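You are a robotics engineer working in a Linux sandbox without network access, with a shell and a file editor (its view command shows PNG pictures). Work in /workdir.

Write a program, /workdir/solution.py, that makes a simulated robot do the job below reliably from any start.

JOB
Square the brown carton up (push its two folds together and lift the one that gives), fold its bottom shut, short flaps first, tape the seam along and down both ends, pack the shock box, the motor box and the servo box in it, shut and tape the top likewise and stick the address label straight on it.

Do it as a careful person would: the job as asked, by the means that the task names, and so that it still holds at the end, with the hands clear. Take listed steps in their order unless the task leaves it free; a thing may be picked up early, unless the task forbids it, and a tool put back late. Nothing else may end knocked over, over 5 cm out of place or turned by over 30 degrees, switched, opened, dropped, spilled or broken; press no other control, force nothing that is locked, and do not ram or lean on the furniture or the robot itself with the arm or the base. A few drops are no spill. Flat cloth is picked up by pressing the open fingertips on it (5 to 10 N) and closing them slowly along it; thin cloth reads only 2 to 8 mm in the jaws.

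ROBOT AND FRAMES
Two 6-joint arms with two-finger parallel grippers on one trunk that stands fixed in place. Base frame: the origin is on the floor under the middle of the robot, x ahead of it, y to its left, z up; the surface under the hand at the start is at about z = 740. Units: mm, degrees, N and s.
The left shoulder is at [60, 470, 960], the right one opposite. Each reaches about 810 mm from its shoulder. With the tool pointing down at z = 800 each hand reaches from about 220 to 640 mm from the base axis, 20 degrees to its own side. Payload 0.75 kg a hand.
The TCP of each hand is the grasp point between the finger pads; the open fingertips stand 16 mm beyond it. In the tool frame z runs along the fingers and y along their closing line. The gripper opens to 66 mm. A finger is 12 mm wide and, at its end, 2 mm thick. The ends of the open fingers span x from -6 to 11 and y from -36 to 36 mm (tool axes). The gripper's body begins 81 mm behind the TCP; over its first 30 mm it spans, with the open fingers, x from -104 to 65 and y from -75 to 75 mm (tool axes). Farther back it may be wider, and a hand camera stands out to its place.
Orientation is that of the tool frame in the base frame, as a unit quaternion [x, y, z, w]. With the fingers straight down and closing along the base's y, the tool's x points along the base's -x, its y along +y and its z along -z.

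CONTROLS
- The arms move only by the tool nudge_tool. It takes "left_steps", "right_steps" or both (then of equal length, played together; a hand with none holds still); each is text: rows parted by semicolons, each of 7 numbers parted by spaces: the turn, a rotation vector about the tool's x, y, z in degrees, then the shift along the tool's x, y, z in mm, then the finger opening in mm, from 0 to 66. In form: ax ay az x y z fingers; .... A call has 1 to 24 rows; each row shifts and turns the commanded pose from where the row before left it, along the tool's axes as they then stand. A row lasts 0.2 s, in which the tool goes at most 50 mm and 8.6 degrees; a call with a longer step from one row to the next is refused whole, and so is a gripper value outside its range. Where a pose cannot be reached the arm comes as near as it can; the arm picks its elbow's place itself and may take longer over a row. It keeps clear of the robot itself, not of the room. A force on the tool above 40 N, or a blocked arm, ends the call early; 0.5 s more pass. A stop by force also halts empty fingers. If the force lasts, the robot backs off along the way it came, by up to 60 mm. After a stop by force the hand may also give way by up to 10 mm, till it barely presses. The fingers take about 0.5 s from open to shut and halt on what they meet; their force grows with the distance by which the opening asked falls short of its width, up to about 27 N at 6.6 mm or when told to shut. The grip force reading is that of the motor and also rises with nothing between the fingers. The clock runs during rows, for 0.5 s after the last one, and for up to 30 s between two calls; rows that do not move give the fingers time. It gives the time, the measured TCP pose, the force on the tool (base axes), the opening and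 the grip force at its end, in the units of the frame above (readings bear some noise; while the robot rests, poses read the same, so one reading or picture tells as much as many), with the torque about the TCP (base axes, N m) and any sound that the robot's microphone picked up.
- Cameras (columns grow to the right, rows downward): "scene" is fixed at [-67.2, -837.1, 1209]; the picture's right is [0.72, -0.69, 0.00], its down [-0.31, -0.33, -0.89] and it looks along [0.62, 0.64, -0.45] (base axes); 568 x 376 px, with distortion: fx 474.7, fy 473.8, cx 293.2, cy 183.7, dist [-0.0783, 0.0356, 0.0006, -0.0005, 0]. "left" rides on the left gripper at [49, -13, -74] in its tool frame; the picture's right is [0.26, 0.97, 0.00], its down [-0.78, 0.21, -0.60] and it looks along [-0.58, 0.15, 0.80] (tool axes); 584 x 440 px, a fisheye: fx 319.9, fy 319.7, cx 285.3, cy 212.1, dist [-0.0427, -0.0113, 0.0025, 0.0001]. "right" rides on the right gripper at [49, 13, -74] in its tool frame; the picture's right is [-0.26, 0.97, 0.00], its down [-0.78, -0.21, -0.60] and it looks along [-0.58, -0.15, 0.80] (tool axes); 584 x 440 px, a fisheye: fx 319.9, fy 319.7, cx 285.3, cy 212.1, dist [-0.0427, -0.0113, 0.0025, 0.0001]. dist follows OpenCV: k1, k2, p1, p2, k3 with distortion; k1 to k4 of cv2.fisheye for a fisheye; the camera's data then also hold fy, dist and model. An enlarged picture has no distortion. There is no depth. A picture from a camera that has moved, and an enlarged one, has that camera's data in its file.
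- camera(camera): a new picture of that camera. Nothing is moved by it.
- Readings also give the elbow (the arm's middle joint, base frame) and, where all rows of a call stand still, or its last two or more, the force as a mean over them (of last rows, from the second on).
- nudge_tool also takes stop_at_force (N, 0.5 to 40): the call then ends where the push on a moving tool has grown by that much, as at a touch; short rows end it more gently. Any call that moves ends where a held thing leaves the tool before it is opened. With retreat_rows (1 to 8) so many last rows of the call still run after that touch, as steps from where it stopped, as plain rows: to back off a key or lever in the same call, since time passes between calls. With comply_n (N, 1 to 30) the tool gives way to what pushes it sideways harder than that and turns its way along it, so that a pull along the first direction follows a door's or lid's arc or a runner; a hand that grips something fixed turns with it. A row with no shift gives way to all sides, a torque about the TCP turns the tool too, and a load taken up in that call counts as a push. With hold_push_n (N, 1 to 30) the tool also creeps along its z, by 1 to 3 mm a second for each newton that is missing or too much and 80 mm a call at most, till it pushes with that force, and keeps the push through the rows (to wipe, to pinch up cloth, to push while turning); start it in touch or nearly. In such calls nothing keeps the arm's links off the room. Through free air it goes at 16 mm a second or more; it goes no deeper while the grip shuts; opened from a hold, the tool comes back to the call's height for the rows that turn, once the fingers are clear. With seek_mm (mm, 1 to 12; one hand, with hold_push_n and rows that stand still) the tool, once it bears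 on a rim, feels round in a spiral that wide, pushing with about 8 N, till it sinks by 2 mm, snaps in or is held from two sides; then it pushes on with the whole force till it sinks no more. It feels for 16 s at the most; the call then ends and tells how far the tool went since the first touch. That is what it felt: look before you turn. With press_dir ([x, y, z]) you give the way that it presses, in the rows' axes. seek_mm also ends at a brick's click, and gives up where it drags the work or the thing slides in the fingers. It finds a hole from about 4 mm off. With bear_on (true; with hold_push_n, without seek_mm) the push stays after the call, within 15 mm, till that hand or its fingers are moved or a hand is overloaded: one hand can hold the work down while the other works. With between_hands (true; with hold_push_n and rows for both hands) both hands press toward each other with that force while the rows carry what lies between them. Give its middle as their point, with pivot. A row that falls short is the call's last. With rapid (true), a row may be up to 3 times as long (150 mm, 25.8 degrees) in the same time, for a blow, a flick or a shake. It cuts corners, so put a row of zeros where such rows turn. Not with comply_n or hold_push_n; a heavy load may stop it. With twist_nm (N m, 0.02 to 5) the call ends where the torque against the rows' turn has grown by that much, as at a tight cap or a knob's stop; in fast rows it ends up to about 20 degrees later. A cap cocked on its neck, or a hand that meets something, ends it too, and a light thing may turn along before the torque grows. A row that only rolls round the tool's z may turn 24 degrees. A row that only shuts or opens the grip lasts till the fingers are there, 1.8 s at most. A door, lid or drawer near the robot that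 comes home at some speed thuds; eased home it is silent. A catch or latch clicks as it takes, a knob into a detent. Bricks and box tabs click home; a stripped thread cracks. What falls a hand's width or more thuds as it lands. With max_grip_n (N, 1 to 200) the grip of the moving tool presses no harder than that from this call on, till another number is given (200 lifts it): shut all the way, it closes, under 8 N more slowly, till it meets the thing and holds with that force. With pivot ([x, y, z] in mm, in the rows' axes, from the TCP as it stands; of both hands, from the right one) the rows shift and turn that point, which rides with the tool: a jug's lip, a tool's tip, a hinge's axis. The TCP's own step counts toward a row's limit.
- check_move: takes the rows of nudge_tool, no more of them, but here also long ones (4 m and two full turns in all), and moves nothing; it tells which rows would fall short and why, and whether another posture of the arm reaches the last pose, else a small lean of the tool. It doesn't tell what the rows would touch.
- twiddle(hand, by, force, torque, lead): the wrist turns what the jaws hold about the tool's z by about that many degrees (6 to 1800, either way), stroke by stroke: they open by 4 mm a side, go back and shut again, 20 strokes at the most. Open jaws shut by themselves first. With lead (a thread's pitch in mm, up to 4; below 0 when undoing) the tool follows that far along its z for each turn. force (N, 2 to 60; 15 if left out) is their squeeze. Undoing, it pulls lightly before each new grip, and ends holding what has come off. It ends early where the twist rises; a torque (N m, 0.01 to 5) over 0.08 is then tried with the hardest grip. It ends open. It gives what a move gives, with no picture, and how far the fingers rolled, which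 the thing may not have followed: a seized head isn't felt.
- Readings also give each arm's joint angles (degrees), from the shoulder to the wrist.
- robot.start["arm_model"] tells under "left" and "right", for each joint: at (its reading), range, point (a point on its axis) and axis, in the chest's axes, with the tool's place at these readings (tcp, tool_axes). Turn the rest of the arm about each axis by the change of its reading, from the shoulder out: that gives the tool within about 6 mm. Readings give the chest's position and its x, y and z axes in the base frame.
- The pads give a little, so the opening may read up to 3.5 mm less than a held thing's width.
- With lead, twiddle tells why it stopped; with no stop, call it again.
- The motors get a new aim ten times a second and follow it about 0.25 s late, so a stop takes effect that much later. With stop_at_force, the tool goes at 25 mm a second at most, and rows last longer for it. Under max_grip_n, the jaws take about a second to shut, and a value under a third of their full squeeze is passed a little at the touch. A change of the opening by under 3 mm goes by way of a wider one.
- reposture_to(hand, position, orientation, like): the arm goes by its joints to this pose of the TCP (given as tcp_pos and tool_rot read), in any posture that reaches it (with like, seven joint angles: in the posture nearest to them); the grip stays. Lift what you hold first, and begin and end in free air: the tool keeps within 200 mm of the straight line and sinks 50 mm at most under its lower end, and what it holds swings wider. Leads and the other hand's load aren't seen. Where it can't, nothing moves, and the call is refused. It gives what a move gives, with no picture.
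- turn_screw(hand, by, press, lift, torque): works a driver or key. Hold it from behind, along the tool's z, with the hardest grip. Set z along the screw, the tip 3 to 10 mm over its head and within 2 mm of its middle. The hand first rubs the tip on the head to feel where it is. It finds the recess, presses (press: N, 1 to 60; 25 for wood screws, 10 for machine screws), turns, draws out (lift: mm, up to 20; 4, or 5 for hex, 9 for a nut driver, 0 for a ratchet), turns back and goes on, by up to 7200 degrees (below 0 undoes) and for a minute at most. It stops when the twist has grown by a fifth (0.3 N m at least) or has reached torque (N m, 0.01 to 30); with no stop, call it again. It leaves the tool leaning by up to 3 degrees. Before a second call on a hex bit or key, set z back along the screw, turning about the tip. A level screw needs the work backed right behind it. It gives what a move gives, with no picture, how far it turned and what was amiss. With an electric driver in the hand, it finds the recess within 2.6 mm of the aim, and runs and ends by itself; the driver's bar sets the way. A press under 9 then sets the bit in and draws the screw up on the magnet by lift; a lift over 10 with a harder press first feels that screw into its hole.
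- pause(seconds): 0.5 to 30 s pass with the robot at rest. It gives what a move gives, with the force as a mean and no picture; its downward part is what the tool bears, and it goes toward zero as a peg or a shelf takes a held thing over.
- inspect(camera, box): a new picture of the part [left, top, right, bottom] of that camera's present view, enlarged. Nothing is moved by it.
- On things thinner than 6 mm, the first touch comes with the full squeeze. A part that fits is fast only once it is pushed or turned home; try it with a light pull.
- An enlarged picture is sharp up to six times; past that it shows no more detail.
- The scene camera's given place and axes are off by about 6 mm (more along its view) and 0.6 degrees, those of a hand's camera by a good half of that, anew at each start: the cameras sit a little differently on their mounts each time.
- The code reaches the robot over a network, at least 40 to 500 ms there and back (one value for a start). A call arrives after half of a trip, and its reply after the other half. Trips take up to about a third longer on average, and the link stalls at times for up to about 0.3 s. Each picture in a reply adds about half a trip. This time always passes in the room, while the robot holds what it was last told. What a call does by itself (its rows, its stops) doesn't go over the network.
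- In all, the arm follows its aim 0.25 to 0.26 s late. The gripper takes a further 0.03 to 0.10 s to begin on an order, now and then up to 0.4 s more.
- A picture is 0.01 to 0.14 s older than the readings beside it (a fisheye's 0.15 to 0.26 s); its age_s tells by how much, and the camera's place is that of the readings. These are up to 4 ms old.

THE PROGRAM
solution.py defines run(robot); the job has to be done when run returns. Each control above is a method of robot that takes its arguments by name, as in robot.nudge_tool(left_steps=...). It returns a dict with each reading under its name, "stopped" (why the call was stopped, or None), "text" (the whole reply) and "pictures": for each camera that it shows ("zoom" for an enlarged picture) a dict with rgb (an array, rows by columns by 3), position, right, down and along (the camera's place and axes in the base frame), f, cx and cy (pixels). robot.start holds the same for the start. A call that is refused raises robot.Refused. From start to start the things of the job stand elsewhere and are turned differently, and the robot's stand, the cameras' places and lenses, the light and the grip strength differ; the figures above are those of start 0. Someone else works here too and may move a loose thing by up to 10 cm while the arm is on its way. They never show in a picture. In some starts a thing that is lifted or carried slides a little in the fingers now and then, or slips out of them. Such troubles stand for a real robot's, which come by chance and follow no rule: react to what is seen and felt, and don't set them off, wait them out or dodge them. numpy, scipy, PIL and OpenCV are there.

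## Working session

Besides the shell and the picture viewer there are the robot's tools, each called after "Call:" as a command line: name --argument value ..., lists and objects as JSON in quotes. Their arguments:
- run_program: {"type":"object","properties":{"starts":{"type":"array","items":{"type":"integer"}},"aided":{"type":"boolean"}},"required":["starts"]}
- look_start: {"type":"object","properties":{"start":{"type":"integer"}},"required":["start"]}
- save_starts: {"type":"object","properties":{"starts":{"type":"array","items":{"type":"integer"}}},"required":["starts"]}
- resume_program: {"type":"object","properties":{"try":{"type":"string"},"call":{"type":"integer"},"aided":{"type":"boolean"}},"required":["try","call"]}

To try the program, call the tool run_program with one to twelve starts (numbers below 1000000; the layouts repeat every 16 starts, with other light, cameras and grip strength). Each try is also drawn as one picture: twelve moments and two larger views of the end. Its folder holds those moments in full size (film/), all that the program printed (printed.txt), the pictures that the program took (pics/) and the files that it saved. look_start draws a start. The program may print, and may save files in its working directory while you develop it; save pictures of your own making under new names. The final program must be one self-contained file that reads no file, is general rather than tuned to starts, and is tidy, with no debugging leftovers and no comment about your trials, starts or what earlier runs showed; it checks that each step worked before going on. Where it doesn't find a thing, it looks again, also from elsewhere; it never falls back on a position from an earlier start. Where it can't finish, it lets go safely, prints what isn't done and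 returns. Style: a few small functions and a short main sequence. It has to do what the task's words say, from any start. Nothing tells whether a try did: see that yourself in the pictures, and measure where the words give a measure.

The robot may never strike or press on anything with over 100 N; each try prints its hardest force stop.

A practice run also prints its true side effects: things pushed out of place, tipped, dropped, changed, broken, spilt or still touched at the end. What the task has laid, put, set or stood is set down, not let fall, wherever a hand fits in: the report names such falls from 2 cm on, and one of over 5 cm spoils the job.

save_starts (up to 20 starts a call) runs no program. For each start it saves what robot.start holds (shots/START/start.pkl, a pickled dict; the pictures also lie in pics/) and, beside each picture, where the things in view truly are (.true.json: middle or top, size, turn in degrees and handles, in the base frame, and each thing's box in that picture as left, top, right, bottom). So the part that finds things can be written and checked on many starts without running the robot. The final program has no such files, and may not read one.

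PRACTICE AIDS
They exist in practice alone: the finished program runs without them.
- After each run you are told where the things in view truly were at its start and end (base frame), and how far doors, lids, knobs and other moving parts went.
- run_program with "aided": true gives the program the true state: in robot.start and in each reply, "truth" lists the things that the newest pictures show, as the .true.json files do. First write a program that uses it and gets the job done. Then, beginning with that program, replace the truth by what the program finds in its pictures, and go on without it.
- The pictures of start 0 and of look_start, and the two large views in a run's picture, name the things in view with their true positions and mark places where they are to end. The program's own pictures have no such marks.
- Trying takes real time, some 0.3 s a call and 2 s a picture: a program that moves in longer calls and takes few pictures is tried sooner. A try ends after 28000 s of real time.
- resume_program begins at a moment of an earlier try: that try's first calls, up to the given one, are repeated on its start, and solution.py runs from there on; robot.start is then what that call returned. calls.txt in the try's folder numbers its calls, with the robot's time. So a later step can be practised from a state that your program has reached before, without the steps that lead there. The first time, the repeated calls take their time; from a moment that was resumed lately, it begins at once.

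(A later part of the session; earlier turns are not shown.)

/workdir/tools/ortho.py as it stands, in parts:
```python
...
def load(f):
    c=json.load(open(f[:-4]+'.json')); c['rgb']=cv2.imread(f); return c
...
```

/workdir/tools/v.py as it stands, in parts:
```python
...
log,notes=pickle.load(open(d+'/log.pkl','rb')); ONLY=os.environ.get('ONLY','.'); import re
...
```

```bash
cd /workdir && cat src/vision.py; cat tools/tp.py; cat tools/dry.py
```

```text
# ---------------------------------------------------------------- seeing

# Ranges of hue (degrees) and strength in the plane of log(red / green) and log(blue / green).
COLOURS = {"card": (-70, -42, 0.19, 0.68), "amber": (-72, -49, 0.6, 1.6), "taped card": (-72, -42, 0.19, 1.6),
           "red": (-22, 10, 0.55, 3), "purple": (35, 85, 0.25, 3), "blue": (110, 165, 0.3, 3), "green": (-175, -115, 0.27, 3)}
BOXES = {"shock box": ("blue", 120, 42, 24), "motor box": ("green", 76, 42, 42), "servo box": ("purple", 62, 46, 32)}


def morph(mask, operation, size):
    return cv2.morphologyEx(np.uint8(mask), operation, cv2.getStructuringElement(cv2.MORPH_ELLIPSE, (size, size)))


class View:
    """A hand camera's picture, white-balanced on its greys."""

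    def __init__(self, picture, arm):
        self.arm, self.angles = arm, arm.angles
        self.given = Pose(picture["position"], axes(picture["along"], picture["right"]))
        self.focus, self.middle = np.array([picture["f"], picture["fy"]]), np.array([picture["cx"], picture["cy"]])
        self.slants = np.linspace(0, 1.5, 300)
        self.radii = self.slants * np.polyval([*picture["dist"][::-1], 1], self.slants ** 2)
        self.rgb = np.ascontiguousarray(picture["rgb"], np.uint8)
        smooth = cv2.GaussianBlur(np.float32(self.rgb), (0, 0), 0.8)
        tint = np.log((smooth[..., ::2] + 4) / (smooth[..., 1:2] + 4))
        grey = (abs(tint).max(2) < 0.2) & (smooth[..., 1] > 70)
        grey[0, 0] = True
        tint -= np.median(tint[grey], 0)
        self.light = smooth.max(2) / max(np.median(smooth.max(2)[grey]), 70)
        self.hue, self.strength = heading(tint.T).T, np.linalg.norm(tint, axis=2)
        dark = morph((self.light < 0.5) & (self.strength < 0.22), cv2.MORPH_OPEN, 7)
        self.rim = np.pad(np.zeros_like(dark[4:-4, 4:-4]), 4, constant_values=1) > 0
        self.hands = (morph(dark, cv2.MORPH_DILATE, 9) > 0) | self.rim
        self.place()

    def place(self):
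        self.pose = self.arm.correction(self.angles) @ self.given @ self.arm.mount

    @functools.cache
    def mask(self, colour):
        white = (self.light > 1.22) & (self.strength < 0.3)
        if colour == "white":
            return morph(morph(white & (self.strength < 0.15), cv2.MORPH_CLOSE, 15), cv2.MORPH_OPEN, 9)
        low, high, weak, strong = COLOURS[colour]
        mask = (low < self.hue) & (self.hue < high) & (weak < self.strength) & (self.strength < strong)
        mask = morph(mask & (self.light > 0.12), cv2.MORPH_OPEN, 5 if "card" in colour else 3)
        if colour in ("blue", "green", "purple"):
            mask |= morph(mask, cv2.MORPH_DILATE, 41) & white & ((self.strength < 0.12) | (abs(self.hue + 55) > 40))
        return morph(mask, cv2.MORPH_CLOSE, 9 if "card" in colour else 5)

    def hidden(self, colour):
        """Where an outline may be cut off. The label lies on something as dark as the hands."""
        return self.rim if colour == "white" else self.hands

    def rays(self, pixels):
        """The directions, in the camera's axes, in which pixels look."""
        off = (np.reshape(pixels, (-1, 2)) - self.middle) / self.focus
        radius = np.linalg.norm(off, axis=1, keepdims=True) + 1e-9
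        slant = np.interp(radius, self.radii, self.slants)
        return np.column_stack([off / radius * np.sin(slant), np.cos(slant)])

    def pixels(self, points):
        ahead = self.pose.inverse().at(points)
        aside = np.linalg.norm(ahead[..., :2], axis=-1, keepdims=True) + 1e-9
        radius = np.interp(np.arctan2(aside, ahead[..., 2:]), self.slants, self.radii)
        return ahead[..., :2] / aside * radius * self.focus + self.middle

    def sample(self, image, points):
        """The values of image where it shows a grid of points."""
        return cv2.remap(np.float32(image), np.float32(self.pixels(points)), None, cv2.INTER_LINEAR)

    def misses(self, rays, solids):
        """By how many pixels each ray passes outside the convex solids."""
        least = np.ones(len(rays))
        for solid in solids:
            corners = (solid - self.pose.p) @ self.pose.R
            sides = np.cross(corners[:, None], corners).reshape(-1, 3)
            sides = sides[((sides @ corners.T).max(1) < 1e-3) & sides.any(1)]
            if len(sides):
                least = np.minimum(least, (rays @ sides.T / np.linalg.norm(sides, axis=1)).max(1))
        return self.focus[0] * least + 0.5

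    def outline(self, colour, solids, slack, most=250):
        """Rays along the uncovered edges of the patches of that colour which lie about the solids."""
        found = [np.zeros((0, 3))]
        for patch in cv2.findContours(self.mask(colour), cv2.RETR_EXTERNAL, cv2.CHAIN_APPROX_NONE)[0]:
            rays = self.rays(patch)
            off = self.misses(rays, solids)
            if cv2.contourArea(patch) > 80 and off.min() < 1:
                found.append(rays[(off < slack) & ~self.hidden(colour)[patch[:, 0, 1], patch[:, 0, 0]]])
        rays = np.vstack(found)
        return rays[::1 + len(rays) // most]

    def filled(self, colour, solids):
        """For points within the solids that are in plain view, whether they show that colour."""
        points = np.vstack([0.85 * solid + 0.15 * solid.mean(0) for solid in solids])[None]
        shown = self.sample(morph(self.mask(colour), cv2.MORPH_DILATE, 7), points)[0] > 0.5
        return shown[shown | (self.sample(~self.hidden(colour), points)[0] > 0.5)]


def soften(errors, scale):
    """Makes least squares care ever less for errors beyond scale."""
    return np.sign(errors) * np.sqrt(np.log1p((errors / scale) ** 2))


def search(views, colour, z, length, width, near=None):
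    """The x, y and yaw at which a rectangle of that colour shows best at height z."""
    grid = np.stack(np.meshgrid(np.arange(120, 780, 4.0), np.arange(-850, 520, 4.0), [z]), -1)[:, :, 0]
    shown = sum(view.sample(view.mask(colour), grid) for view in views)
    seen = sum(view.sample(view.mask(colour) | ~view.hidden(colour), grid) for view in views)
    votes = (2 * shown - seen) / (seen + 0.5)
    half = int(np.hypot(length, width) / 8) + 5
    dy, dx = 4 * np.mgrid[-half:half + 1, -half:half + 1]
    found = []
    for yaw in range(-90, 90, 6):
        out = np.maximum(abs(dx * cos(yaw) + dy * sin(yaw)) - length / 2, abs(dy * cos(yaw) - dx * sin(yaw)) - width / 2)
        score = cv2.filter2D(votes, -1, np.float32(1.6 * (out < 0) - 0.6 * (out < 16)), borderType=cv2.BORDER_CONSTANT)
        if near is not None:
            score *= np.linalg.norm(grid[..., :2] - near[:2], axis=2) < 150
        found.append((score.max(), *grid.reshape(-1, 3)[score.argmax(), :2], yaw))
    return np.array(max(found)[1:])


def fit(views, model, guess, spread, slack=30):
    """Fits the numbers of model, which gives solids by colour, to the outlines in views.

    Returns the numbers and, from 0 to 1, how well the model then agrees with the views."""
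    guess, spread = np.array(guess, float), np.array(spread, float)

    def errors(steps):
        solids = model(guess + steps * spread)
        return np.concatenate([view.misses(rays, solids[colour]) for view, colour, rays in sights])

    steps = np.zeros(len(guess))
    for scale in (slack * 0.4, 4, 1.5):
        shown = model(guess + steps * spread).items()
        sights = [(view, colour, view.outline(colour, solids, slack)) for view in views for colour, solids in shown]
        steps = least_squares(lambda s: np.r_[soften(errors(s), scale), s], steps, max_nfev=12).x
        slack = min(slack, 30)
    numbers, left = guess + steps * spread, abs(errors(steps))
    filled = np.concatenate([view.filled(*shape) for view in views for shape in model(numbers).items()])
    return numbers, (left < 3).sum() / (len(left) + 20) * filled.sum() / (len(filled) + 0.1)


def best(fits):
    return max(fits, key=lambda found: found[1])


def matches(views):
    """For each spot that shows in two views: their numbers and the two rays."""
    finder, spots, pairs = cv2.SIFT_create(1500, contrastThreshold=0.03), [], []
    for i, view in enumerate(views):
        grey = cv2.resize(cv2.cvtColor(view.rgb, cv2.COLOR_RGB2GRAY), None, fx=2, fy=2, interpolation=cv2.INTER_CUBIC)
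        points, marks = finder.detectAndCompute(grey, cv2.resize(np.uint8(~view.hands), None, fx=2, fy=2))
        if len(points) < 20:
            continue
        rays = view.rays((cv2.KeyPoint_convert(points) - 0.75) / 2)
        for j, other_rays, other_marks in spots:
            same = [a for a, b in cv2.BFMatcher().knnMatch(marks, other_marks, k=2) if a.distance < 0.7 * b.distance]
            if len(same) >= 15:
                pairs += [(i, j, rays[m.queryIdx], other_rays[m.trainIdx]) for m in same[::1 + len(same) // 60]]
        spots.append((i, rays, marks))
    if len(pairs) < 100:
        raise Failed("too little shows to calibrate the arms")
    return map(np.array, zip(*pairs))


def calibrate(arms, views, flat):
    """Finds the joint offsets and camera mounts with which the views agree and the flat carton lies on the table."""
    first, second, first_rays, second_rays = matches(views)
    edges = [view.outline("card", flat_carton(flat)["card"], 30, 120) for view in views]
    spread = np.array([1, 0.6, 0.6, 2, 2, 3] + [0.35] * 3 + [3.5] * 3)

    def errors(steps):
        for arm, numbers in zip(arms, steps[3:].reshape(2, -1) * spread):
            arm.offsets, arm.mount = numbers[:6], Pose(numbers[9:], turn(numbers[6:9]))
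        for view in views:
            view.place()
        R, p = np.array([view.pose.R for view in views]), np.array([view.pose.p for view in views])
        a, b = np.einsum("nij,nj->ni", R[first], first_rays), np.einsum("nij,nj->ni", R[second], second_rays)
        across = np.cross(p[second] - p[first], [a, b])
        apart = views[0].focus[0] * (across[0] * b).sum(1) / np.sqrt((across ** 2).sum((0, 2)) + 1)
        solids = flat_carton(flat + steps[:3] * 30)["card"]
        return np.concatenate([apart] + [view.misses(rays, solids) / 2 for view, rays in zip(views, edges)])

    steps = np.zeros(27)
    for scale in (15, 4, 1):
        steps = least_squares(lambda s: np.r_[soften(errors(s), scale), s], steps, max_nfev=10).x
    return np.median(abs(errors(steps)))


# ---------------------------------------------------------------- the shapes of the things

def block(x, y, z):
    return np.array([(a, b, c) for a in x for b in y for c in z], float)


def drum(x, y, radius, z):
    return np.array([(x + radius * cos(a), y + radius * sin(a), c) for a in range(0, 360, 24) for c in z])


# The tape gun, from the middle of its handle: x toward its head, z up as it lies on the table.
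ROLLER = np.array([234.5, -32.5, 0])
HANDLE = block((-64, 64), (-9, 9), (-14, 14))
GUN_SIDE = {"red": [HANDLE, drum(123, 26.7, 36.2, (25.5,))]}
GUN_FRONT = {"red": [HANDLE], "amber": [drum(123, 26.7, 50.5, (-24, 24)), block((150, 235), (-10,), (-24, 24)),
                                        drum(*ROLLER[:2], 12, (-24, 24))]}


def tape_gun(pose, parts=GUN_SIDE):
    return {colour: [pose.at(solid) for solid in solids] for colour, solids in parts.items()}


def flat_carton(numbers):
    sheets = [block((-126, 126), (-178, 28), (12.3,)), block((-122.5, 122.5), (28, 176), (10,)),
              block((-50, 50), (-181, 181), (10,)), block((-126, 126), (-28, 178), (3.5,))]
    return {"card": [placed(*numbers).at(sheet) for sheet in sheets]}


def standing_carton(numbers, height):
    """Numbers: x, y, yaw, skew, and how far the left, near, right and far upper flaps are folded in."""
    place, skew = placed(*numbers[:3]), np.eye(3) + np.outer(Y, X) * sin(numbers[3])
    solids = [block((-108, 108), (-78, 78), (0, height))]
    for k, angle in enumerate(numbers[4:]):
        out, half, z = (76, 103, 3.5) if k % 2 else (106, 72, 0)
        flap = Pose(R=turn(Z, 90 * k)) @ Pose((out, 0, height + z), turn(Y, -angle))
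        solids.append(flap.at(block((0,), (-half, half), (0, 74))))
    return {"taped card": [place.at(solid @ skew) for solid in solids]}


def find_flat(views, near=None):
    return fit(views, flat_carton, search(views, "card", TABLE + 10, 250, 360, near), (30, 30, 15))


def find_gun(views, near=None):
    x, y, yaw = search(views, "red", TABLE + 38, 120, 24, near)
    return best(fit(views, lambda n: tape_gun(placed(*n, TABLE + 29)), (x, y, yaw + more), (20, 20, 15)) for more in (0, 180))


def find_label(views, near=None):
    sheet = block((-57, 57), (-38, 38), (75,))
    guess = search(views, "white", TABLE + 75, 114, 76, near)
    return fit(views, lambda n: {"white": [placed(*n).at(sheet)]}, guess, (15, 15, 10), 12)


def find_box(name, views, near=None):
    colour, length, width, height = BOXES[name]
    solid = block((1 - length / 2, length / 2 - 1), (1 - width / 2, width / 2 - 1), (4, height + 2))
    x, y, yaw = search(views, colour, TABLE + height * 0.8, length, width, near)
    return best(fit(views, lambda n: {colour: [placed(*n).at(solid)]}, (x, y, yaw + more), (20, 20, 40)) for more in (0, 60, -60))


FINDERS = {"flat carton": find_flat, "tape gun": find_gun, "address label": find_label,
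           **{name: functools.partial(find_box, name) for name in BOXES}}


import sys; sys.path.insert(0,'tools')
from data import *
ims=[]
for r,calls in (('61:0',(174,208)),('61:3',(173,207)),('61:9',(172,)),('61:15',(177,)),('56:2',(249,))):
    d=rd(r); notes=pickle.load(open(d+'/log.pkl','rb'))[1]; S=shots(d)
    for c in calls:
        n=[x for x in notes if x[0]==c and x[1]=='fit'][0][3][0]
        for s in S:
            if s[0] in(c-1,c) and s[1] in('left','right'):
                v=view(s); C=placed(*n[:3],thaw(s[5]['g'])['carton'].p[2]); E=C@Pose(R=turn(Z,180*(s[1]=='left')))@Pose(-104*X)
                H=C.p[2]-TABLE
                g=np.stack(np.meshgrid([-5],np.arange(90,-90,-1.),np.arange(185-H,-H-5,-1.),indexing='ij'),-1)[0].transpose(1,0,2)
                t=np.stack(np.meshgrid(np.arange(215,-5,-2.),np.arange(90,-90,-1.),[8],indexing='ij'),-1)[:,:,0]
                g=np.vstack([t,g])
                a=v.sample(v.rgb,E.at(g))[...,::-1]; b=v.sample(v.strength,E.at(g))
                im=np.vstack([np.uint8(a),cv2.applyColorMap(np.uint8(np.clip(b*180,0,255)),cv2.COLORMAP_JET)]); im=np.ascontiguousarray(im)
                cv2.putText(im,f'{r} {c} {s[1][0]}',(2,12),0,.45,(0,255,255)); ims.append(im)
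cv2.imwrite('tmp/m.jpg',np.vstack([np.hstack(ims[:7]),np.hstack(ims[7:])]))
"""dry.py starts... [v]: kinematic dry run of solution.py with the true places in place of vision."""
import sys,os,pickle,json,io,contextlib,re
sys.path[:0]=['.','src']; sys.dont_write_bytecode=True
import numpy as np, lib0
from lib0 import *
import solution as S
GUN={0:(402,-645,1),1:(405,-630,0),2:(443,-558,3),3:(488,-603,2),4:(378,-568,0),5:(483,-568,-1),6:(435,-467,-4),7:(448,-562,-3),9:(438,-445,-1),10:(437,-571,-3),11:(436,-556,6),13:(455,-580,0),15:(503,-643,1),8:(460,-525,0),12:(460,-620,0),14:(470,-600,0)}
LIM=np.array([[-175,175],[-104,70],[12,170],[-165,165],[-105,126],[-175,175]])
TRUTH=pickle.load(open('tmp/truth.pkl','rb')) if os.path.exists('tmp/truth.pkl') else {}
GOALS={L:[],R_:[]}; row=S.Arm.row
S.Arm.row=lambda a,p,f:(GOALS[a.name].append(p),row(a,p,f))[1]
class Mock:
    class Refused(Exception): pass
    def __init__(s,n):
        s.start=pickle.load(open(f'shots/{n}/start.pkl','rb')); s.T={}
        for c in ['scene','right','left']:
            for t in json.load(open(f'shots/{n}/pics/000_{c}.true.json'))['things']: s.T[t['name']]=t
        s.T.update(TRUTH.get(n,{})); s.w={}; s.t=0; s.n=0
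        s.P={h:(np.array(s.start[h+'_tcp_pos']),Rot.from_quat(s.start[h+'_tool_rot']).as_matrix()) for h in SH}
        s.q={h:np.delete(s.start[h+'_joint angles'],2) for h in SH}; s.g={L:66,R_:66}; s.A=dict(s.P)
    def reply(s):
        r=dict(s.start); r['text']=''; r['stopped']=None
        for h in SH:
            r[h+'_tcp_pos']=list(s.P[h][0]); r[h+'_tool_rot']=list(Rot.from_matrix(s.P[h][1]).as_quat()); r[h+'_joint angles']=list(np.insert(s.q[h],2,0)); r[h+'_grip_width']=s.g[h]
        return r
    def nudge_tool(s,left_steps=None,right_steps=None,**o):
        s.n+=1; w=s.w.setdefault((' '.join(x[:11]+x[x.index(':'):] if len(x)>15 else x for x in s.where[:3]),s.rig.carton and int(s.rig.carton.p[2])),{}); g=s.rig
        rows={h:[[float(x) for x in r.split()] for r in t.split(';')] for h,t in ((L,left_steps),(R_,right_steps)) if t}
        N=len(next(iter(rows.values()))); s.t+=N*.2+.8
        for k in range(N):
            for h in rows:
                r=rows[h][k]; p,R=s.P[h]; p,R=s.P[h]=(p+R@r[3:6],R@Rot.from_rotvec(r[:3],degrees=True).as_matrix()); s.g[h]=r[6]
                if np.linalg.norm(r[:3])>8.6 or np.linalg.norm(r[3:6])>50: w[h,'LONGROW']=1
                qs=[ik(h,p,R,f) for f in (1,-1)]; G=GOALS[h].pop(0)
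                if qs[0] is None: w[h,'STRETCH']=round(reach(h,p,R)); continue
                q=min(qs,key=lambda q:abs(q-s.q[h]).max())
                if abs(q-s.q[h]).max()>35: w[h,'JUMP']=np.round(q).astype(int)
                s.q[h]=q
                if (q<LIM[:,0]+2).any() or (q>LIM[:,1]-2).any(): w[h,'LIMIT']=np.round(q).astype(int)
                p,R=s.A[h]=(G.at(-S.Arm.TIP),G.R)
                if k%2 and k<N-1: continue
                o_=L if h==R_ else R_; near=np.linalg.norm(s.P[L][0]-s.P[R_][0])<260
                if near: other=cKDTree(np.vstack(list(hand_points(o_,*s.A[o_],s.g[o_]).values())))
                for part,P in hand_points(h,p,R,r[6]).items():
                    ds={}
                    for n,pl in g.places.items():
                        if n=='tape gun':
                            if part!='finger' or 'gun' not in s.where[0]:
                                if not any('take_gun' in x or 'run_tape' in x or 'put_gun' in x for x in s.where): ds['gun']=min(box_dist(P,pl.at(c)+Z*29,pl.R,z) for c,z in (((0,0,0),(120,22,34)),((123,26,0),(100,100,50)),((123,26,0),(30,30,58)),((205,-15,0),(85,60,52))))
                        elif n=='address label': ds['feeder']=box_dist(P,pl.at((26,0,37)),pl.R,(120,118,75))
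                        elif n in S.BOXES and not(part=='finger' and re.search('box|pack',s.where[0])): ds[n[:5]]=box_dist(P,pl.at(Z*(6+S.BOXES[n][3]/2)),pl.R,S.BOXES[n][1:])
                    if g.carton and 'quarter' not in ''.join(s.where):
                        C=g.carton; H=C.p[2]-740; free=s.where[0].startswith('travel')
                        if free or part!='finger': ds['carton']=box_dist(P,C.p-Z*H/2,C.R,(214,155,H))+(0 if free else 6)
                        if free:
                            for k2,a in enumerate(g.flaps):
                                F=C@S.Pose(R=turn(Z,90*k2))@S.Pose(X*(76 if k2%2 else 106),turn(Y,-a)); ds['carton']=min(ds['carton'],box_dist(P,F.at(Z*38),F.R,(4,206 if k2%2 else 144,76)))
                    ds['platform']=box_dist(P,[-35,0,790],np.eye(3),[400,1300,90])
                    if part not in('forearm','wrist'): ds['body']=box_dist(P,SH[h]-[0,0,40],np.eye(3),[150,150,230])
                    if part!='finger': ds['table']=P[:,2].min()-740
                    ds['leaflet']=(650+(P[:,2]-740)*.25-P[:,0]).min()
                    if near: ds['hand']=other.query(P)[0].min()-5
                    for nm,d in ds.items():
                        if d<8: w[h,part,nm]=min(round(d),w.get((h,part,nm),99))
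        return s.reply()
    def __getattr__(s,k):
        def f(**kw): s.t+=kw.get('seconds',0)+.3; s.n+=1; return s.reply()
        return f
from scipy.spatial import cKDTree
def dry(n):
    [v.clear() for v in GOALS.values()]; m=Mock(n); S.DRY=True; T=m.T
    def finder(name,x,y,yaw,d=(0,0,0)):
        def f(views,near=None):
            g=m.rig
            if name=='flat carton' and name in g.places:
                fr=sys._getframe(2); return ([*fr.f_locals['goal'].p[:2],-3] if fr.f_locals.get('_') else [*g.places[name].p[:2],g.places[name].yaw]),1
            if name in g.places: return [*g.places[name].p[:2],g.places[name].yaw],1
            return [*S.placed(x,y,yaw).at(d)[:2],yaw],1
        S.FINDERS[name]=f
    t=T.get('brown carton') or {8:dict(centre=(512,-172),yaw=-85),14:dict(centre=(458,-222),yaw=-84)}[n]; finder('flat carton',*t['centre'][:2],t['yaw']+90,(0,-75,0)); finder('tape gun',*GUN[n],(-93.5,-17.6,0))
    t=T['label feeder']; finder('address label',*t['centre'][:2],t['yaw']+90,(-26,0,0))
    for b in S.BOXES: finder(b,*T[b]['centre'][:2],T[b]['yaw'])
    S.find_flat=S.FINDERS['flat carton']; S.View=lambda *a:None; S.calibrate=lambda *a:0; S.require=lambda *a:None
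    S.fit=lambda v,mo,guess,sp,sl=0:(np.array((float(os.environ.get('GAM',10)),0,0) if len(guess)==3 else guess,float),1)
    for k,v in getattr(S,'DRYFIX',{}).items(): setattr(S,k,v)
    ch=S.Bench.__dict__.get('ch') or S.Bench.choose; S.Bench.ch=ch
    def choose(g,arm,paths,*a):
        p=ch(g,arm,paths,*a); e=g.merit(arm,p)
        if e<3 and not re.search('merit|genexpr',sys._getframe(2).f_code.co_name) and sys._getframe(1).f_code.co_name!='at_box': m.w.setdefault((' '.join(S.where(1)[1:3]),0),{})[arm.name,'merit']=round(e)
        return p
    S.Bench.choose=choose
    with contextlib.redirect_stdout(io.StringIO()) as o: S.run(m)
    return n,m.rig.work.p[1],round(m.t),m.n,o.getvalue().strip(),{k:w for k,w in m.w.items() if w}
if __name__=='__main__':
    import multiprocessing as mp
    ns=[int(a) for a in sys.argv[1:] if a.isdigit()] or range(16); allw={}
    for n,wy,t,c,o,w in mp.Pool(2).map(dry,ns):
        print(f'{n}:W{wy:.0f},{t}s,{c}',o[-350:],end=' ')
        for k,v in w.items():
            for kk,vv in v.items(): allw.setdefault(k,{}).setdefault(kk,[]).append((n,vv))
    print()
    for k,v in allw.items():
        if re.search(os.environ.get('ONLY','.'),k[0]):
            print(*k,'|',*[kk[0][0].upper()+'/'+'/'.join(kk[1:])+'='+(' '.join(f'{n}:{x}' for n,x in vv) if len(vv)<4 and np.ndim(vv[0][1])==0 else f'{min(x for n,x in vv) if np.ndim(vv[0][1])==0 else vv[0][1]}@'+(','.join(str(n) for n,x in vv) if len(vv)<len(ns) else 'all')).replace('  ',' ').replace('  ',' ')+';' for kk,vv in v.items()])
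```

```bash
cd /workdir && cat tools/v.py tools/data.py tools/ed.py; ls runs | wc -l; ls runs/061_start0; python3 - <<'E'
import pickle,glob,collections
for d in sorted(glob.glob('runs/*')):
    try: L=pickle.load(open(d+'/log.pkl','rb'))
    except Exception as e: continue
    if isinstance(L,tuple): L=L[0]
    for e in L:
        try:
            r=[x for x in e if isinstance(x,dict) and 'stopped' in x][0]
        except Exception: continue
        s=r['stopped']
        if s and 'force' not in s and 'touch' not in s: print(d[5:],e[0],round(r.get('clock',0)),s[:70],e[-1][:2] if isinstance(e[-1],list) else '')
E
```

```text
"""v.py run [t lo hi]|[z lo hi cols scale]|[c lo hi]|[m lo hi]: notes, zooms, camera pictures with fits, moves"""
import sys; sys.path.insert(0,'tools')
from data import *
A=sys.argv[1:]; d=rd(A[0] if A else ''); mode=A[1] if len(A)>1 else 't'; lo,hi=(int(A[2]),int(A[3])) if len(A)>3 else (0,9999)
log,notes=pickle.load(open(d+'/log.pkl','rb')); ONLY=os.environ.get('ONLY','.'); import re
def truth(call):
    T={}
    for e in log:
        if e[0]<=call: T.update({t['name'].replace('brown carton ',''):dict(t,call=e[0]) for t in e[3].get('truth',[])})
    return T
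if 't' in mode:
    print(d,open(d+'/printed.txt').read().strip()[-900:]); ev=[]
    for c,k,w,o in notes:
        if k=='fit':
            if any(c2==c and k2=='fit' and w2==w and o2[1]>o[1] for c2,k2,w2,o2 in notes) and 'survey' not in ''.join(w): continue
            if 'survey' in ''.join(w) and o[1]<.3: continue
            s=f'{o[0]} q{o[1]:.2f}'
            if w[0].startswith('locate'):
                t=truth(c).get('inside')
                if t: s+=f" true {np.round(t['top'][:2])} {t['yaw']%180:.0f} @{t['call']}"
        else: s=str(o)[:200]
        ev.append((c,k,wh(w),s))
    for e in log:
        if e[3]['extra']: ev.append((e[0],'x',wh(e[5]),' '.join(e[3]['extra'])[:200]))
    for e in sorted(ev,key=lambda e:e[0]):
        if lo<=e[0]<=hi and re.search(ONLY,e[2]+e[1]): print(re.sub(' +',' ',' '.join(map(str,e))))
if 'm' in mode:
    for e in log:
        if lo<=e[0]<=hi and e[1] in('nudge_tool','pause') and e[4] and re.search(ONLY,' '.join(e[5])):
            s=f"{e[0]} {e[3]['clock']:.0f}s {wh(e[5],1) if not e[5][0].startswith(('roll','travel')) else wh(e[5])}"
            for h in('left','right'):
                if h+'_steps' in e[2]:
                    a=Arm(h,1 if h=='right' else -1); vars(a).update(thaw(e[4][h])); a.read(e[3])
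                    s+=f" {h[0].upper()}{np.round(a.goal.p).astype(int)} e{a.pose.p-a.goal.p} a{np.linalg.norm(rotvec(a.goal.R.T@a.pose.R)):.0f} g{a.pose.gap:.1f} f{np.round(a.force).astype(int)}"
            if e[1]!='pause': print(re.sub(' +',' ',s))
if 'z' in mode or 'c' in mode:
    S=[s for s in shots(d) if lo<=s[0]<=hi and ('z' if s[1]=='zoom' else 'c') in mode and s[1]!='scene' and re.search(ONLY,' '.join(s[6]))]; ims=[]
    for s in S:
        lab=f"{s[0]} {wh([x for x in s[6] if not x.startswith('zoom')],1)}"
        if s[1]=='zoom' or 'r' in mode: ims.append(bgr(s[2],lab)); continue
        v=view(s); ns=[n for n in notes if n[1]=='fit' and 0<=n[0]-s[0]<2]; m={}
        if ns:
            c,_,w,(n,q)=max(ns,key=lambda n:n[3][1]); f=w[0].split(':')[0]; g=thaw(s[5]['g']); lab+=f' {q:.2f}'
            if f=='locate': m=standing_carton(n,g['carton'].p[2]-TABLE)
            if f=='find_flat': m=flat_carton(n)
            if f=='find_gun': m=tape_gun(placed(*n,TABLE+29))
            if f=='find_label': m={'white':[placed(*n).at(block((-57,57),(-38,38),(75,)))]}
            if f=='take_gun': m=tape_gun(thaw(s[5]['right'])['pose']@gun_grip(*n).inverse(),GUN_SIDE if s[1]=='right' else GUN_FRONT)
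        ims.append(show(v,m,lab))
    cols=int(A[4]) if len(A)>4 else 4 if len(ims)>6 else 3 if len(ims)>4 else 2
    sheet(ims,cols,float(A[5]) if len(A)>5 else min(1,2.6/cols)); print(len(ims),'pictures')
import sys,json,pickle,glob,os,cv2,numpy as np
exec(''.join(open(f'src/{p}.py').read() for p in ('core','vision','job') if os.path.exists(f'src/{p}.py')))
np.set_printoptions(precision=1,suppress=True,linewidth=220)
def shots(d):
    """(call, camera, picture, truth so far, last readings, arm states) for each picture of a run"""
    log=pickle.load(open(d+'/log.pkl','rb')); log=log[0] if isinstance(log,tuple) else log; T={}; out=[]; rd=None
    fs=[f for f in sorted(glob.glob(d+'/pics/*.png'),key=lambda f:int(os.path.basename(f).split('_')[0])) if '/000_' not in f]
    es=[e for e in log if e[1] in('camera','inspect')]; fs=fs[-len(es):]; k=0
    for e in log:
        if 'left_tcp_pos' in e[3]: rd=e[3]
        if e[1] in('camera','inspect'):
            T={**T,**{t['name'].replace('brown carton ',''):dict(t,call=e[0]) for t in e[3].get('truth',[])}}
            c=json.load(open(fs[k][:-4]+'.json')); c['rgb']=cv2.imread(fs[k])[...,::-1]; c['file']=fs[k]; k+=1
            out.append((e[0],e[2]['camera'] if e[1]=='camera' else 'zoom',c,T,rd,e[4],e[5:] and e[5]))
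    return out
def draw(im,v,solids,col=(0,255,0)):
    for s in solids:
        c=v.pose.inverse().at(s); n=len(c); sides=np.cross(c[:,None],c).reshape(-1,3)
        for k in np.where(((sides@c.T).max(1)<1e-3)&sides.any(1))[0]:
            cv2.polylines(im,[np.int32(np.clip(v.pixels(np.linspace(s[k//n],s[k%n],12)),-999,999)*8)],False,col,1,cv2.LINE_AA,3)
def sheet(ims,cols=4,scale=.7,f='tmp/m.jpg'):
    ims=[cv2.resize(i,(int(584*scale),int(440*scale)),interpolation=cv2.INTER_AREA) for i in ims]; ims+=[ims[0]*0]*(-len(ims)%cols)
    cv2.imwrite(f,np.vstack([np.hstack(ims[i:i+cols]) for i in range(0,len(ims),cols)]),[1,90])
def bgr(c,label=''):
    im=np.ascontiguousarray(c['rgb'][...,::-1]); cv2.putText(im,str(label),(4,430),0,.7,(0,255,255),2); return im

ARMS={'left':Arm('left',-1),'right':Arm('right',1)}
def mkview(s):
    a=ARMS[s[1]]; a.angles=np.delete(s[4][s[1]+'_joint angles'],2); v=View(s[2],a); v.shot=s; return v
def cal(d):
    """calibrate ARMS from a survey run (cached)"""
    f='tmp/cal_'+os.path.basename(d)+'.pkl'
    S=shots(d); Ls=[mkview(s) for s in S if s[1]=='left']; Rs=[mkview(s) for s in S if s[1]=='right']
    if not os.path.exists(f):
        for a in ARMS.values(): a.offsets=np.zeros(6); a.mount=Pose()
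        [v.place() for v in Ls+Rs]
        V=[Rs[i] for i in (8,1,2,7,6,5,3)]+[Ls[i] for i in (1,4,7,2,8,10,9)]
        print('cal',calibrate(list(ARMS.values()),V,find_flat(V[:7])[0]))
        pickle.dump([(a.offsets,a.mount.p,a.mount.R) for a in ARMS.values()],open(f,'wb'))
    for a,(o,p,R) in zip(ARMS.values(),pickle.load(open(f,'rb'))): a.offsets,a.mount=o,Pose(p,R)
    [v.place() for v in Ls+Rs]; return Ls,Rs,S[-1][3]
def show(v,model,label=''):
    im=bgr(v.shot[2],label)
    for (c,s),col in zip(model.items(),((255,0,255),(255,255,0))):
        cv2.drawContours(im,cv2.findContours(v.mask(c),cv2.RETR_EXTERNAL,cv2.CHAIN_APPROX_NONE)[0],-1,col,1); draw(im,v,s)
    return im

exec(open('src/dbg.py').read().split('def state')[0])
def rd(a):
    """run dir from '54', '54:2' or 's2' (the newest run of that start)"""
    ds=sorted(glob.glob('runs/*'))
    if not a: return ds[-1]
    if a[0]=='s': return [d for d in ds if d.endswith('_start'+a[1:])][-1]
    n,_,s=a.partition(':'); return [d for d in ds if int(d[5:8])==int(n) and (not s or d.endswith('start'+s))][0]
def view(s):
    a=Arm(s[1],1 if s[1]=='right' else -1); vars(a).update(thaw(s[5][s[1]])); v=View(s[2],a); v.shot=s; return v
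def wh(w,n=2): return ' '.join(x.split(':')[0][:12]+':'+x.split(':')[1] for x in w[:n])
def edit(f,*pairs):
    s=open(f).read()
    for a,b in zip(pairs[::2],pairs[1::2]):
        if isinstance(a,tuple):
            i=s.index(a[0]); j=s.index(a[1],i) if a[1] else len(s); s=s[:i]+b+s[j:]
        else:
            assert s.count(a)==1,(s.count(a),a); s=s.replace(a,b)
    open(f,'w').write(s)
86
calls.txt
film
film.png
log.pkl
pics
printed.txt
solution.py
008_start6 {'left': (array([511.32102767,  -4.20312275, 747.        ]), array([[ 9.74954747e-02,  9.92546152e-01, -7.31216060e-02],
       [ 7.94036921e-01, -1.21869343e-01, -5.95527691e-01],
       [-6.00000000e-01, -1.81992795e-17, -8.00000000e-01]])), 'right': (array([ 490.44745763, -215.23225362,  886.        ]), array([[-1.20521024e-01, -9.92546152e-01,  1.80781536e-02],
       [-9.81564971e-01,  1.21869343e-01,  1.47234746e-01],
       [-1.48340453e-01, -1.18217897e-18, -9.88936353e-01]]))} 22 stopped in row 5 (right hand): the arm was blocked (hand on something  ['right']
011_start6 {'left': (array([466.3,  22.3, 752.8]), array([[-0.99896049, -0.02810282,  0.03589117],
       [-0.04170444,  0.88130967, -0.47069524],
       [-0.01840337, -0.47170277, -0.88156555]])), 'right': (array([ 427. , -352.4,  761.9]), array([[-0.10326337, -0.99413018,  0.03227804],
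       [-0.93572761,  0.10809828,  0.33575079],
       [-0.33726919,  0.0044673 , -0.94139765]]))} 26 stopped in row 5 (right hand): the arm was blocked (hand on something  ['left', 'right']
011_start6 {'left': (array([479. ,  22.2, 753. ]), array([[-0.99800192, -0.04184774,  0.04733846],
       [-0.0590392 ,  0.88451709, -0.46275683],
       [-0.02250635, -0.46462703, -0.88522042]])), 'right': (array([ 431.2, -352.4,  784.3]), array([[-0.11764253, -0.99223595,  0.04034904],
       [-0.93483901,  0.1243617 ,  0.33258109],
       [-0.33501679,  0.00140583, -0.94221111]]))} 30 stopped in row 14 (left hand): the arm was blocked; the commanded pose ['left', 'right']
020_start6 {'left': (array([496.49548574, -39.48933457, 834.45515648]), array([[-4.99369905e-01,  7.73571110e-01,  3.90150529e-01],
       [ 6.09582354e-01,  6.33709505e-01, -4.76257931e-01],
       [-6.15661475e-01,  2.20900535e-17, -7.88010754e-01]])), 'right': (array([ 432.8270509 , -331.07355599,  811.74123947]), array([[-1.21869343e-01, -9.88769214e-01, -8.65060971e-02],
       [-9.92546152e-01,  1.21405594e-01,  1.06216131e-02],
       [-8.44459918e-19,  8.71557427e-02, -9.96194698e-01]]))} 24 stopped in row 5 (right hand): the held thing left the tool; the comma ['right']
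020_start6 pic 24 stopped in row 5 (right hand): the held thing left the tool; the comma 
044_start6 283 538 stopped in row 10 (left hand): the held thing left the tool; the comma [(array([335.,   5., 853.]), array([[-4.82962913e-01,  8.66025404e-01,  1.29409523e-01],
       [ 8.36516304e-01,  5.00000000e-01, -2.24143868e-01],
       [-2.58819045e-01, -5.77032883e-18, -9.65925826e-01]]), 0, array([335.26489429,   2.76473896, 876.11244876]), array([[-0.47799839,  0.8675082 ,  0.13764833],
       [ 0.83518912,  0.49741486, -0.2346009 ],
       [-0.27198653,  0.00282354, -0.96229692]]), array([ 1.,  1., -1., -1.,  1.,  1.]), array([0., 0., 0.]), array([59.33474877, 32.54673913, 80.70515556,  0.21924646, 51.74927477,
       -0.77832203])), (array([ 380.2504623 , -223.61905391,  955.        ]), array([[-9.04100067e-01, -4.22618262e-01,  6.32208354e-02],
       [-4.21588785e-01,  9.06307787e-01,  2.94803597e-02],
       [-6.97564737e-02, -2.79839223e-16, -9.97564050e-01]]), 51.0, array([ 382.37474672, -220.39210562,  985.3785051 ]), array([[-0.90082564, -0.42517457,  0.08797587],
       [-0.42200444,  0.90505037,  0.05287794],
       [-0.10210495,  0.01050759, -0.99471814]]), array([ 1., -1., -1.,  1.,  1., -1.]), array([0., 0., 0.]), array([37.95635528,  8.34611232, 96.62425802, -0.94702672, 71.13354211,
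       13.23211434]))]
045_start6 326 635 stopped in row 17 (right hand): the arm was blocked (hand on something [(array([ 353.89358998, -187.59422693,  843.18278948]), array([[ 1.49559154e-01, -9.78147601e-01,  1.44427596e-01],
       [-7.03620500e-01, -2.07911691e-01, -6.79478418e-01],
       [ 6.94658370e-01,  1.08247726e-16, -7.19339800e-01]]), 0, array([ 347.62580584, -172.99445411,  845.08983573]), array([[ 0.15057671, -0.97956622,  0.13332917],
       [-0.71691587, -0.20106146, -0.66753721],
       [ 0.68070427,  0.00492976, -0.73254174]]), array([ 1.,  1., -1.,  1., -1., -1.]), array([ 0.,  0., -7.]), array([ 62.72841062,  56.50337238,  48.84978042,  19.5157081 ,
        33.20973552, 152.37107326])), (array([ 407.06895551, -277.52493335,  843.18278948]), array([[-0.89966665, -0.41354728, -0.13992343],
       [-0.4005574 ,  0.65441693,  0.64132071],
       [-0.17364818,  0.63302222, -0.75440651]]), 0, array([ 413.4616098 , -287.3758825 ,  861.07738285]), array([[-0.89327267, -0.43231842, -0.12314514],
       [-0.40603676,  0.65846382,  0.63368726],
       [-0.19286806,  0.61605696, -0.7637249 ]]), array([ 1., -1.,  1., -1., -1.,  1.]), array([ 0.,  0., -5.]), array([  8.25817106,  22.18409317, 111.88350832,  48.74598803,
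        60.56827203, -49.96046277]))]
```

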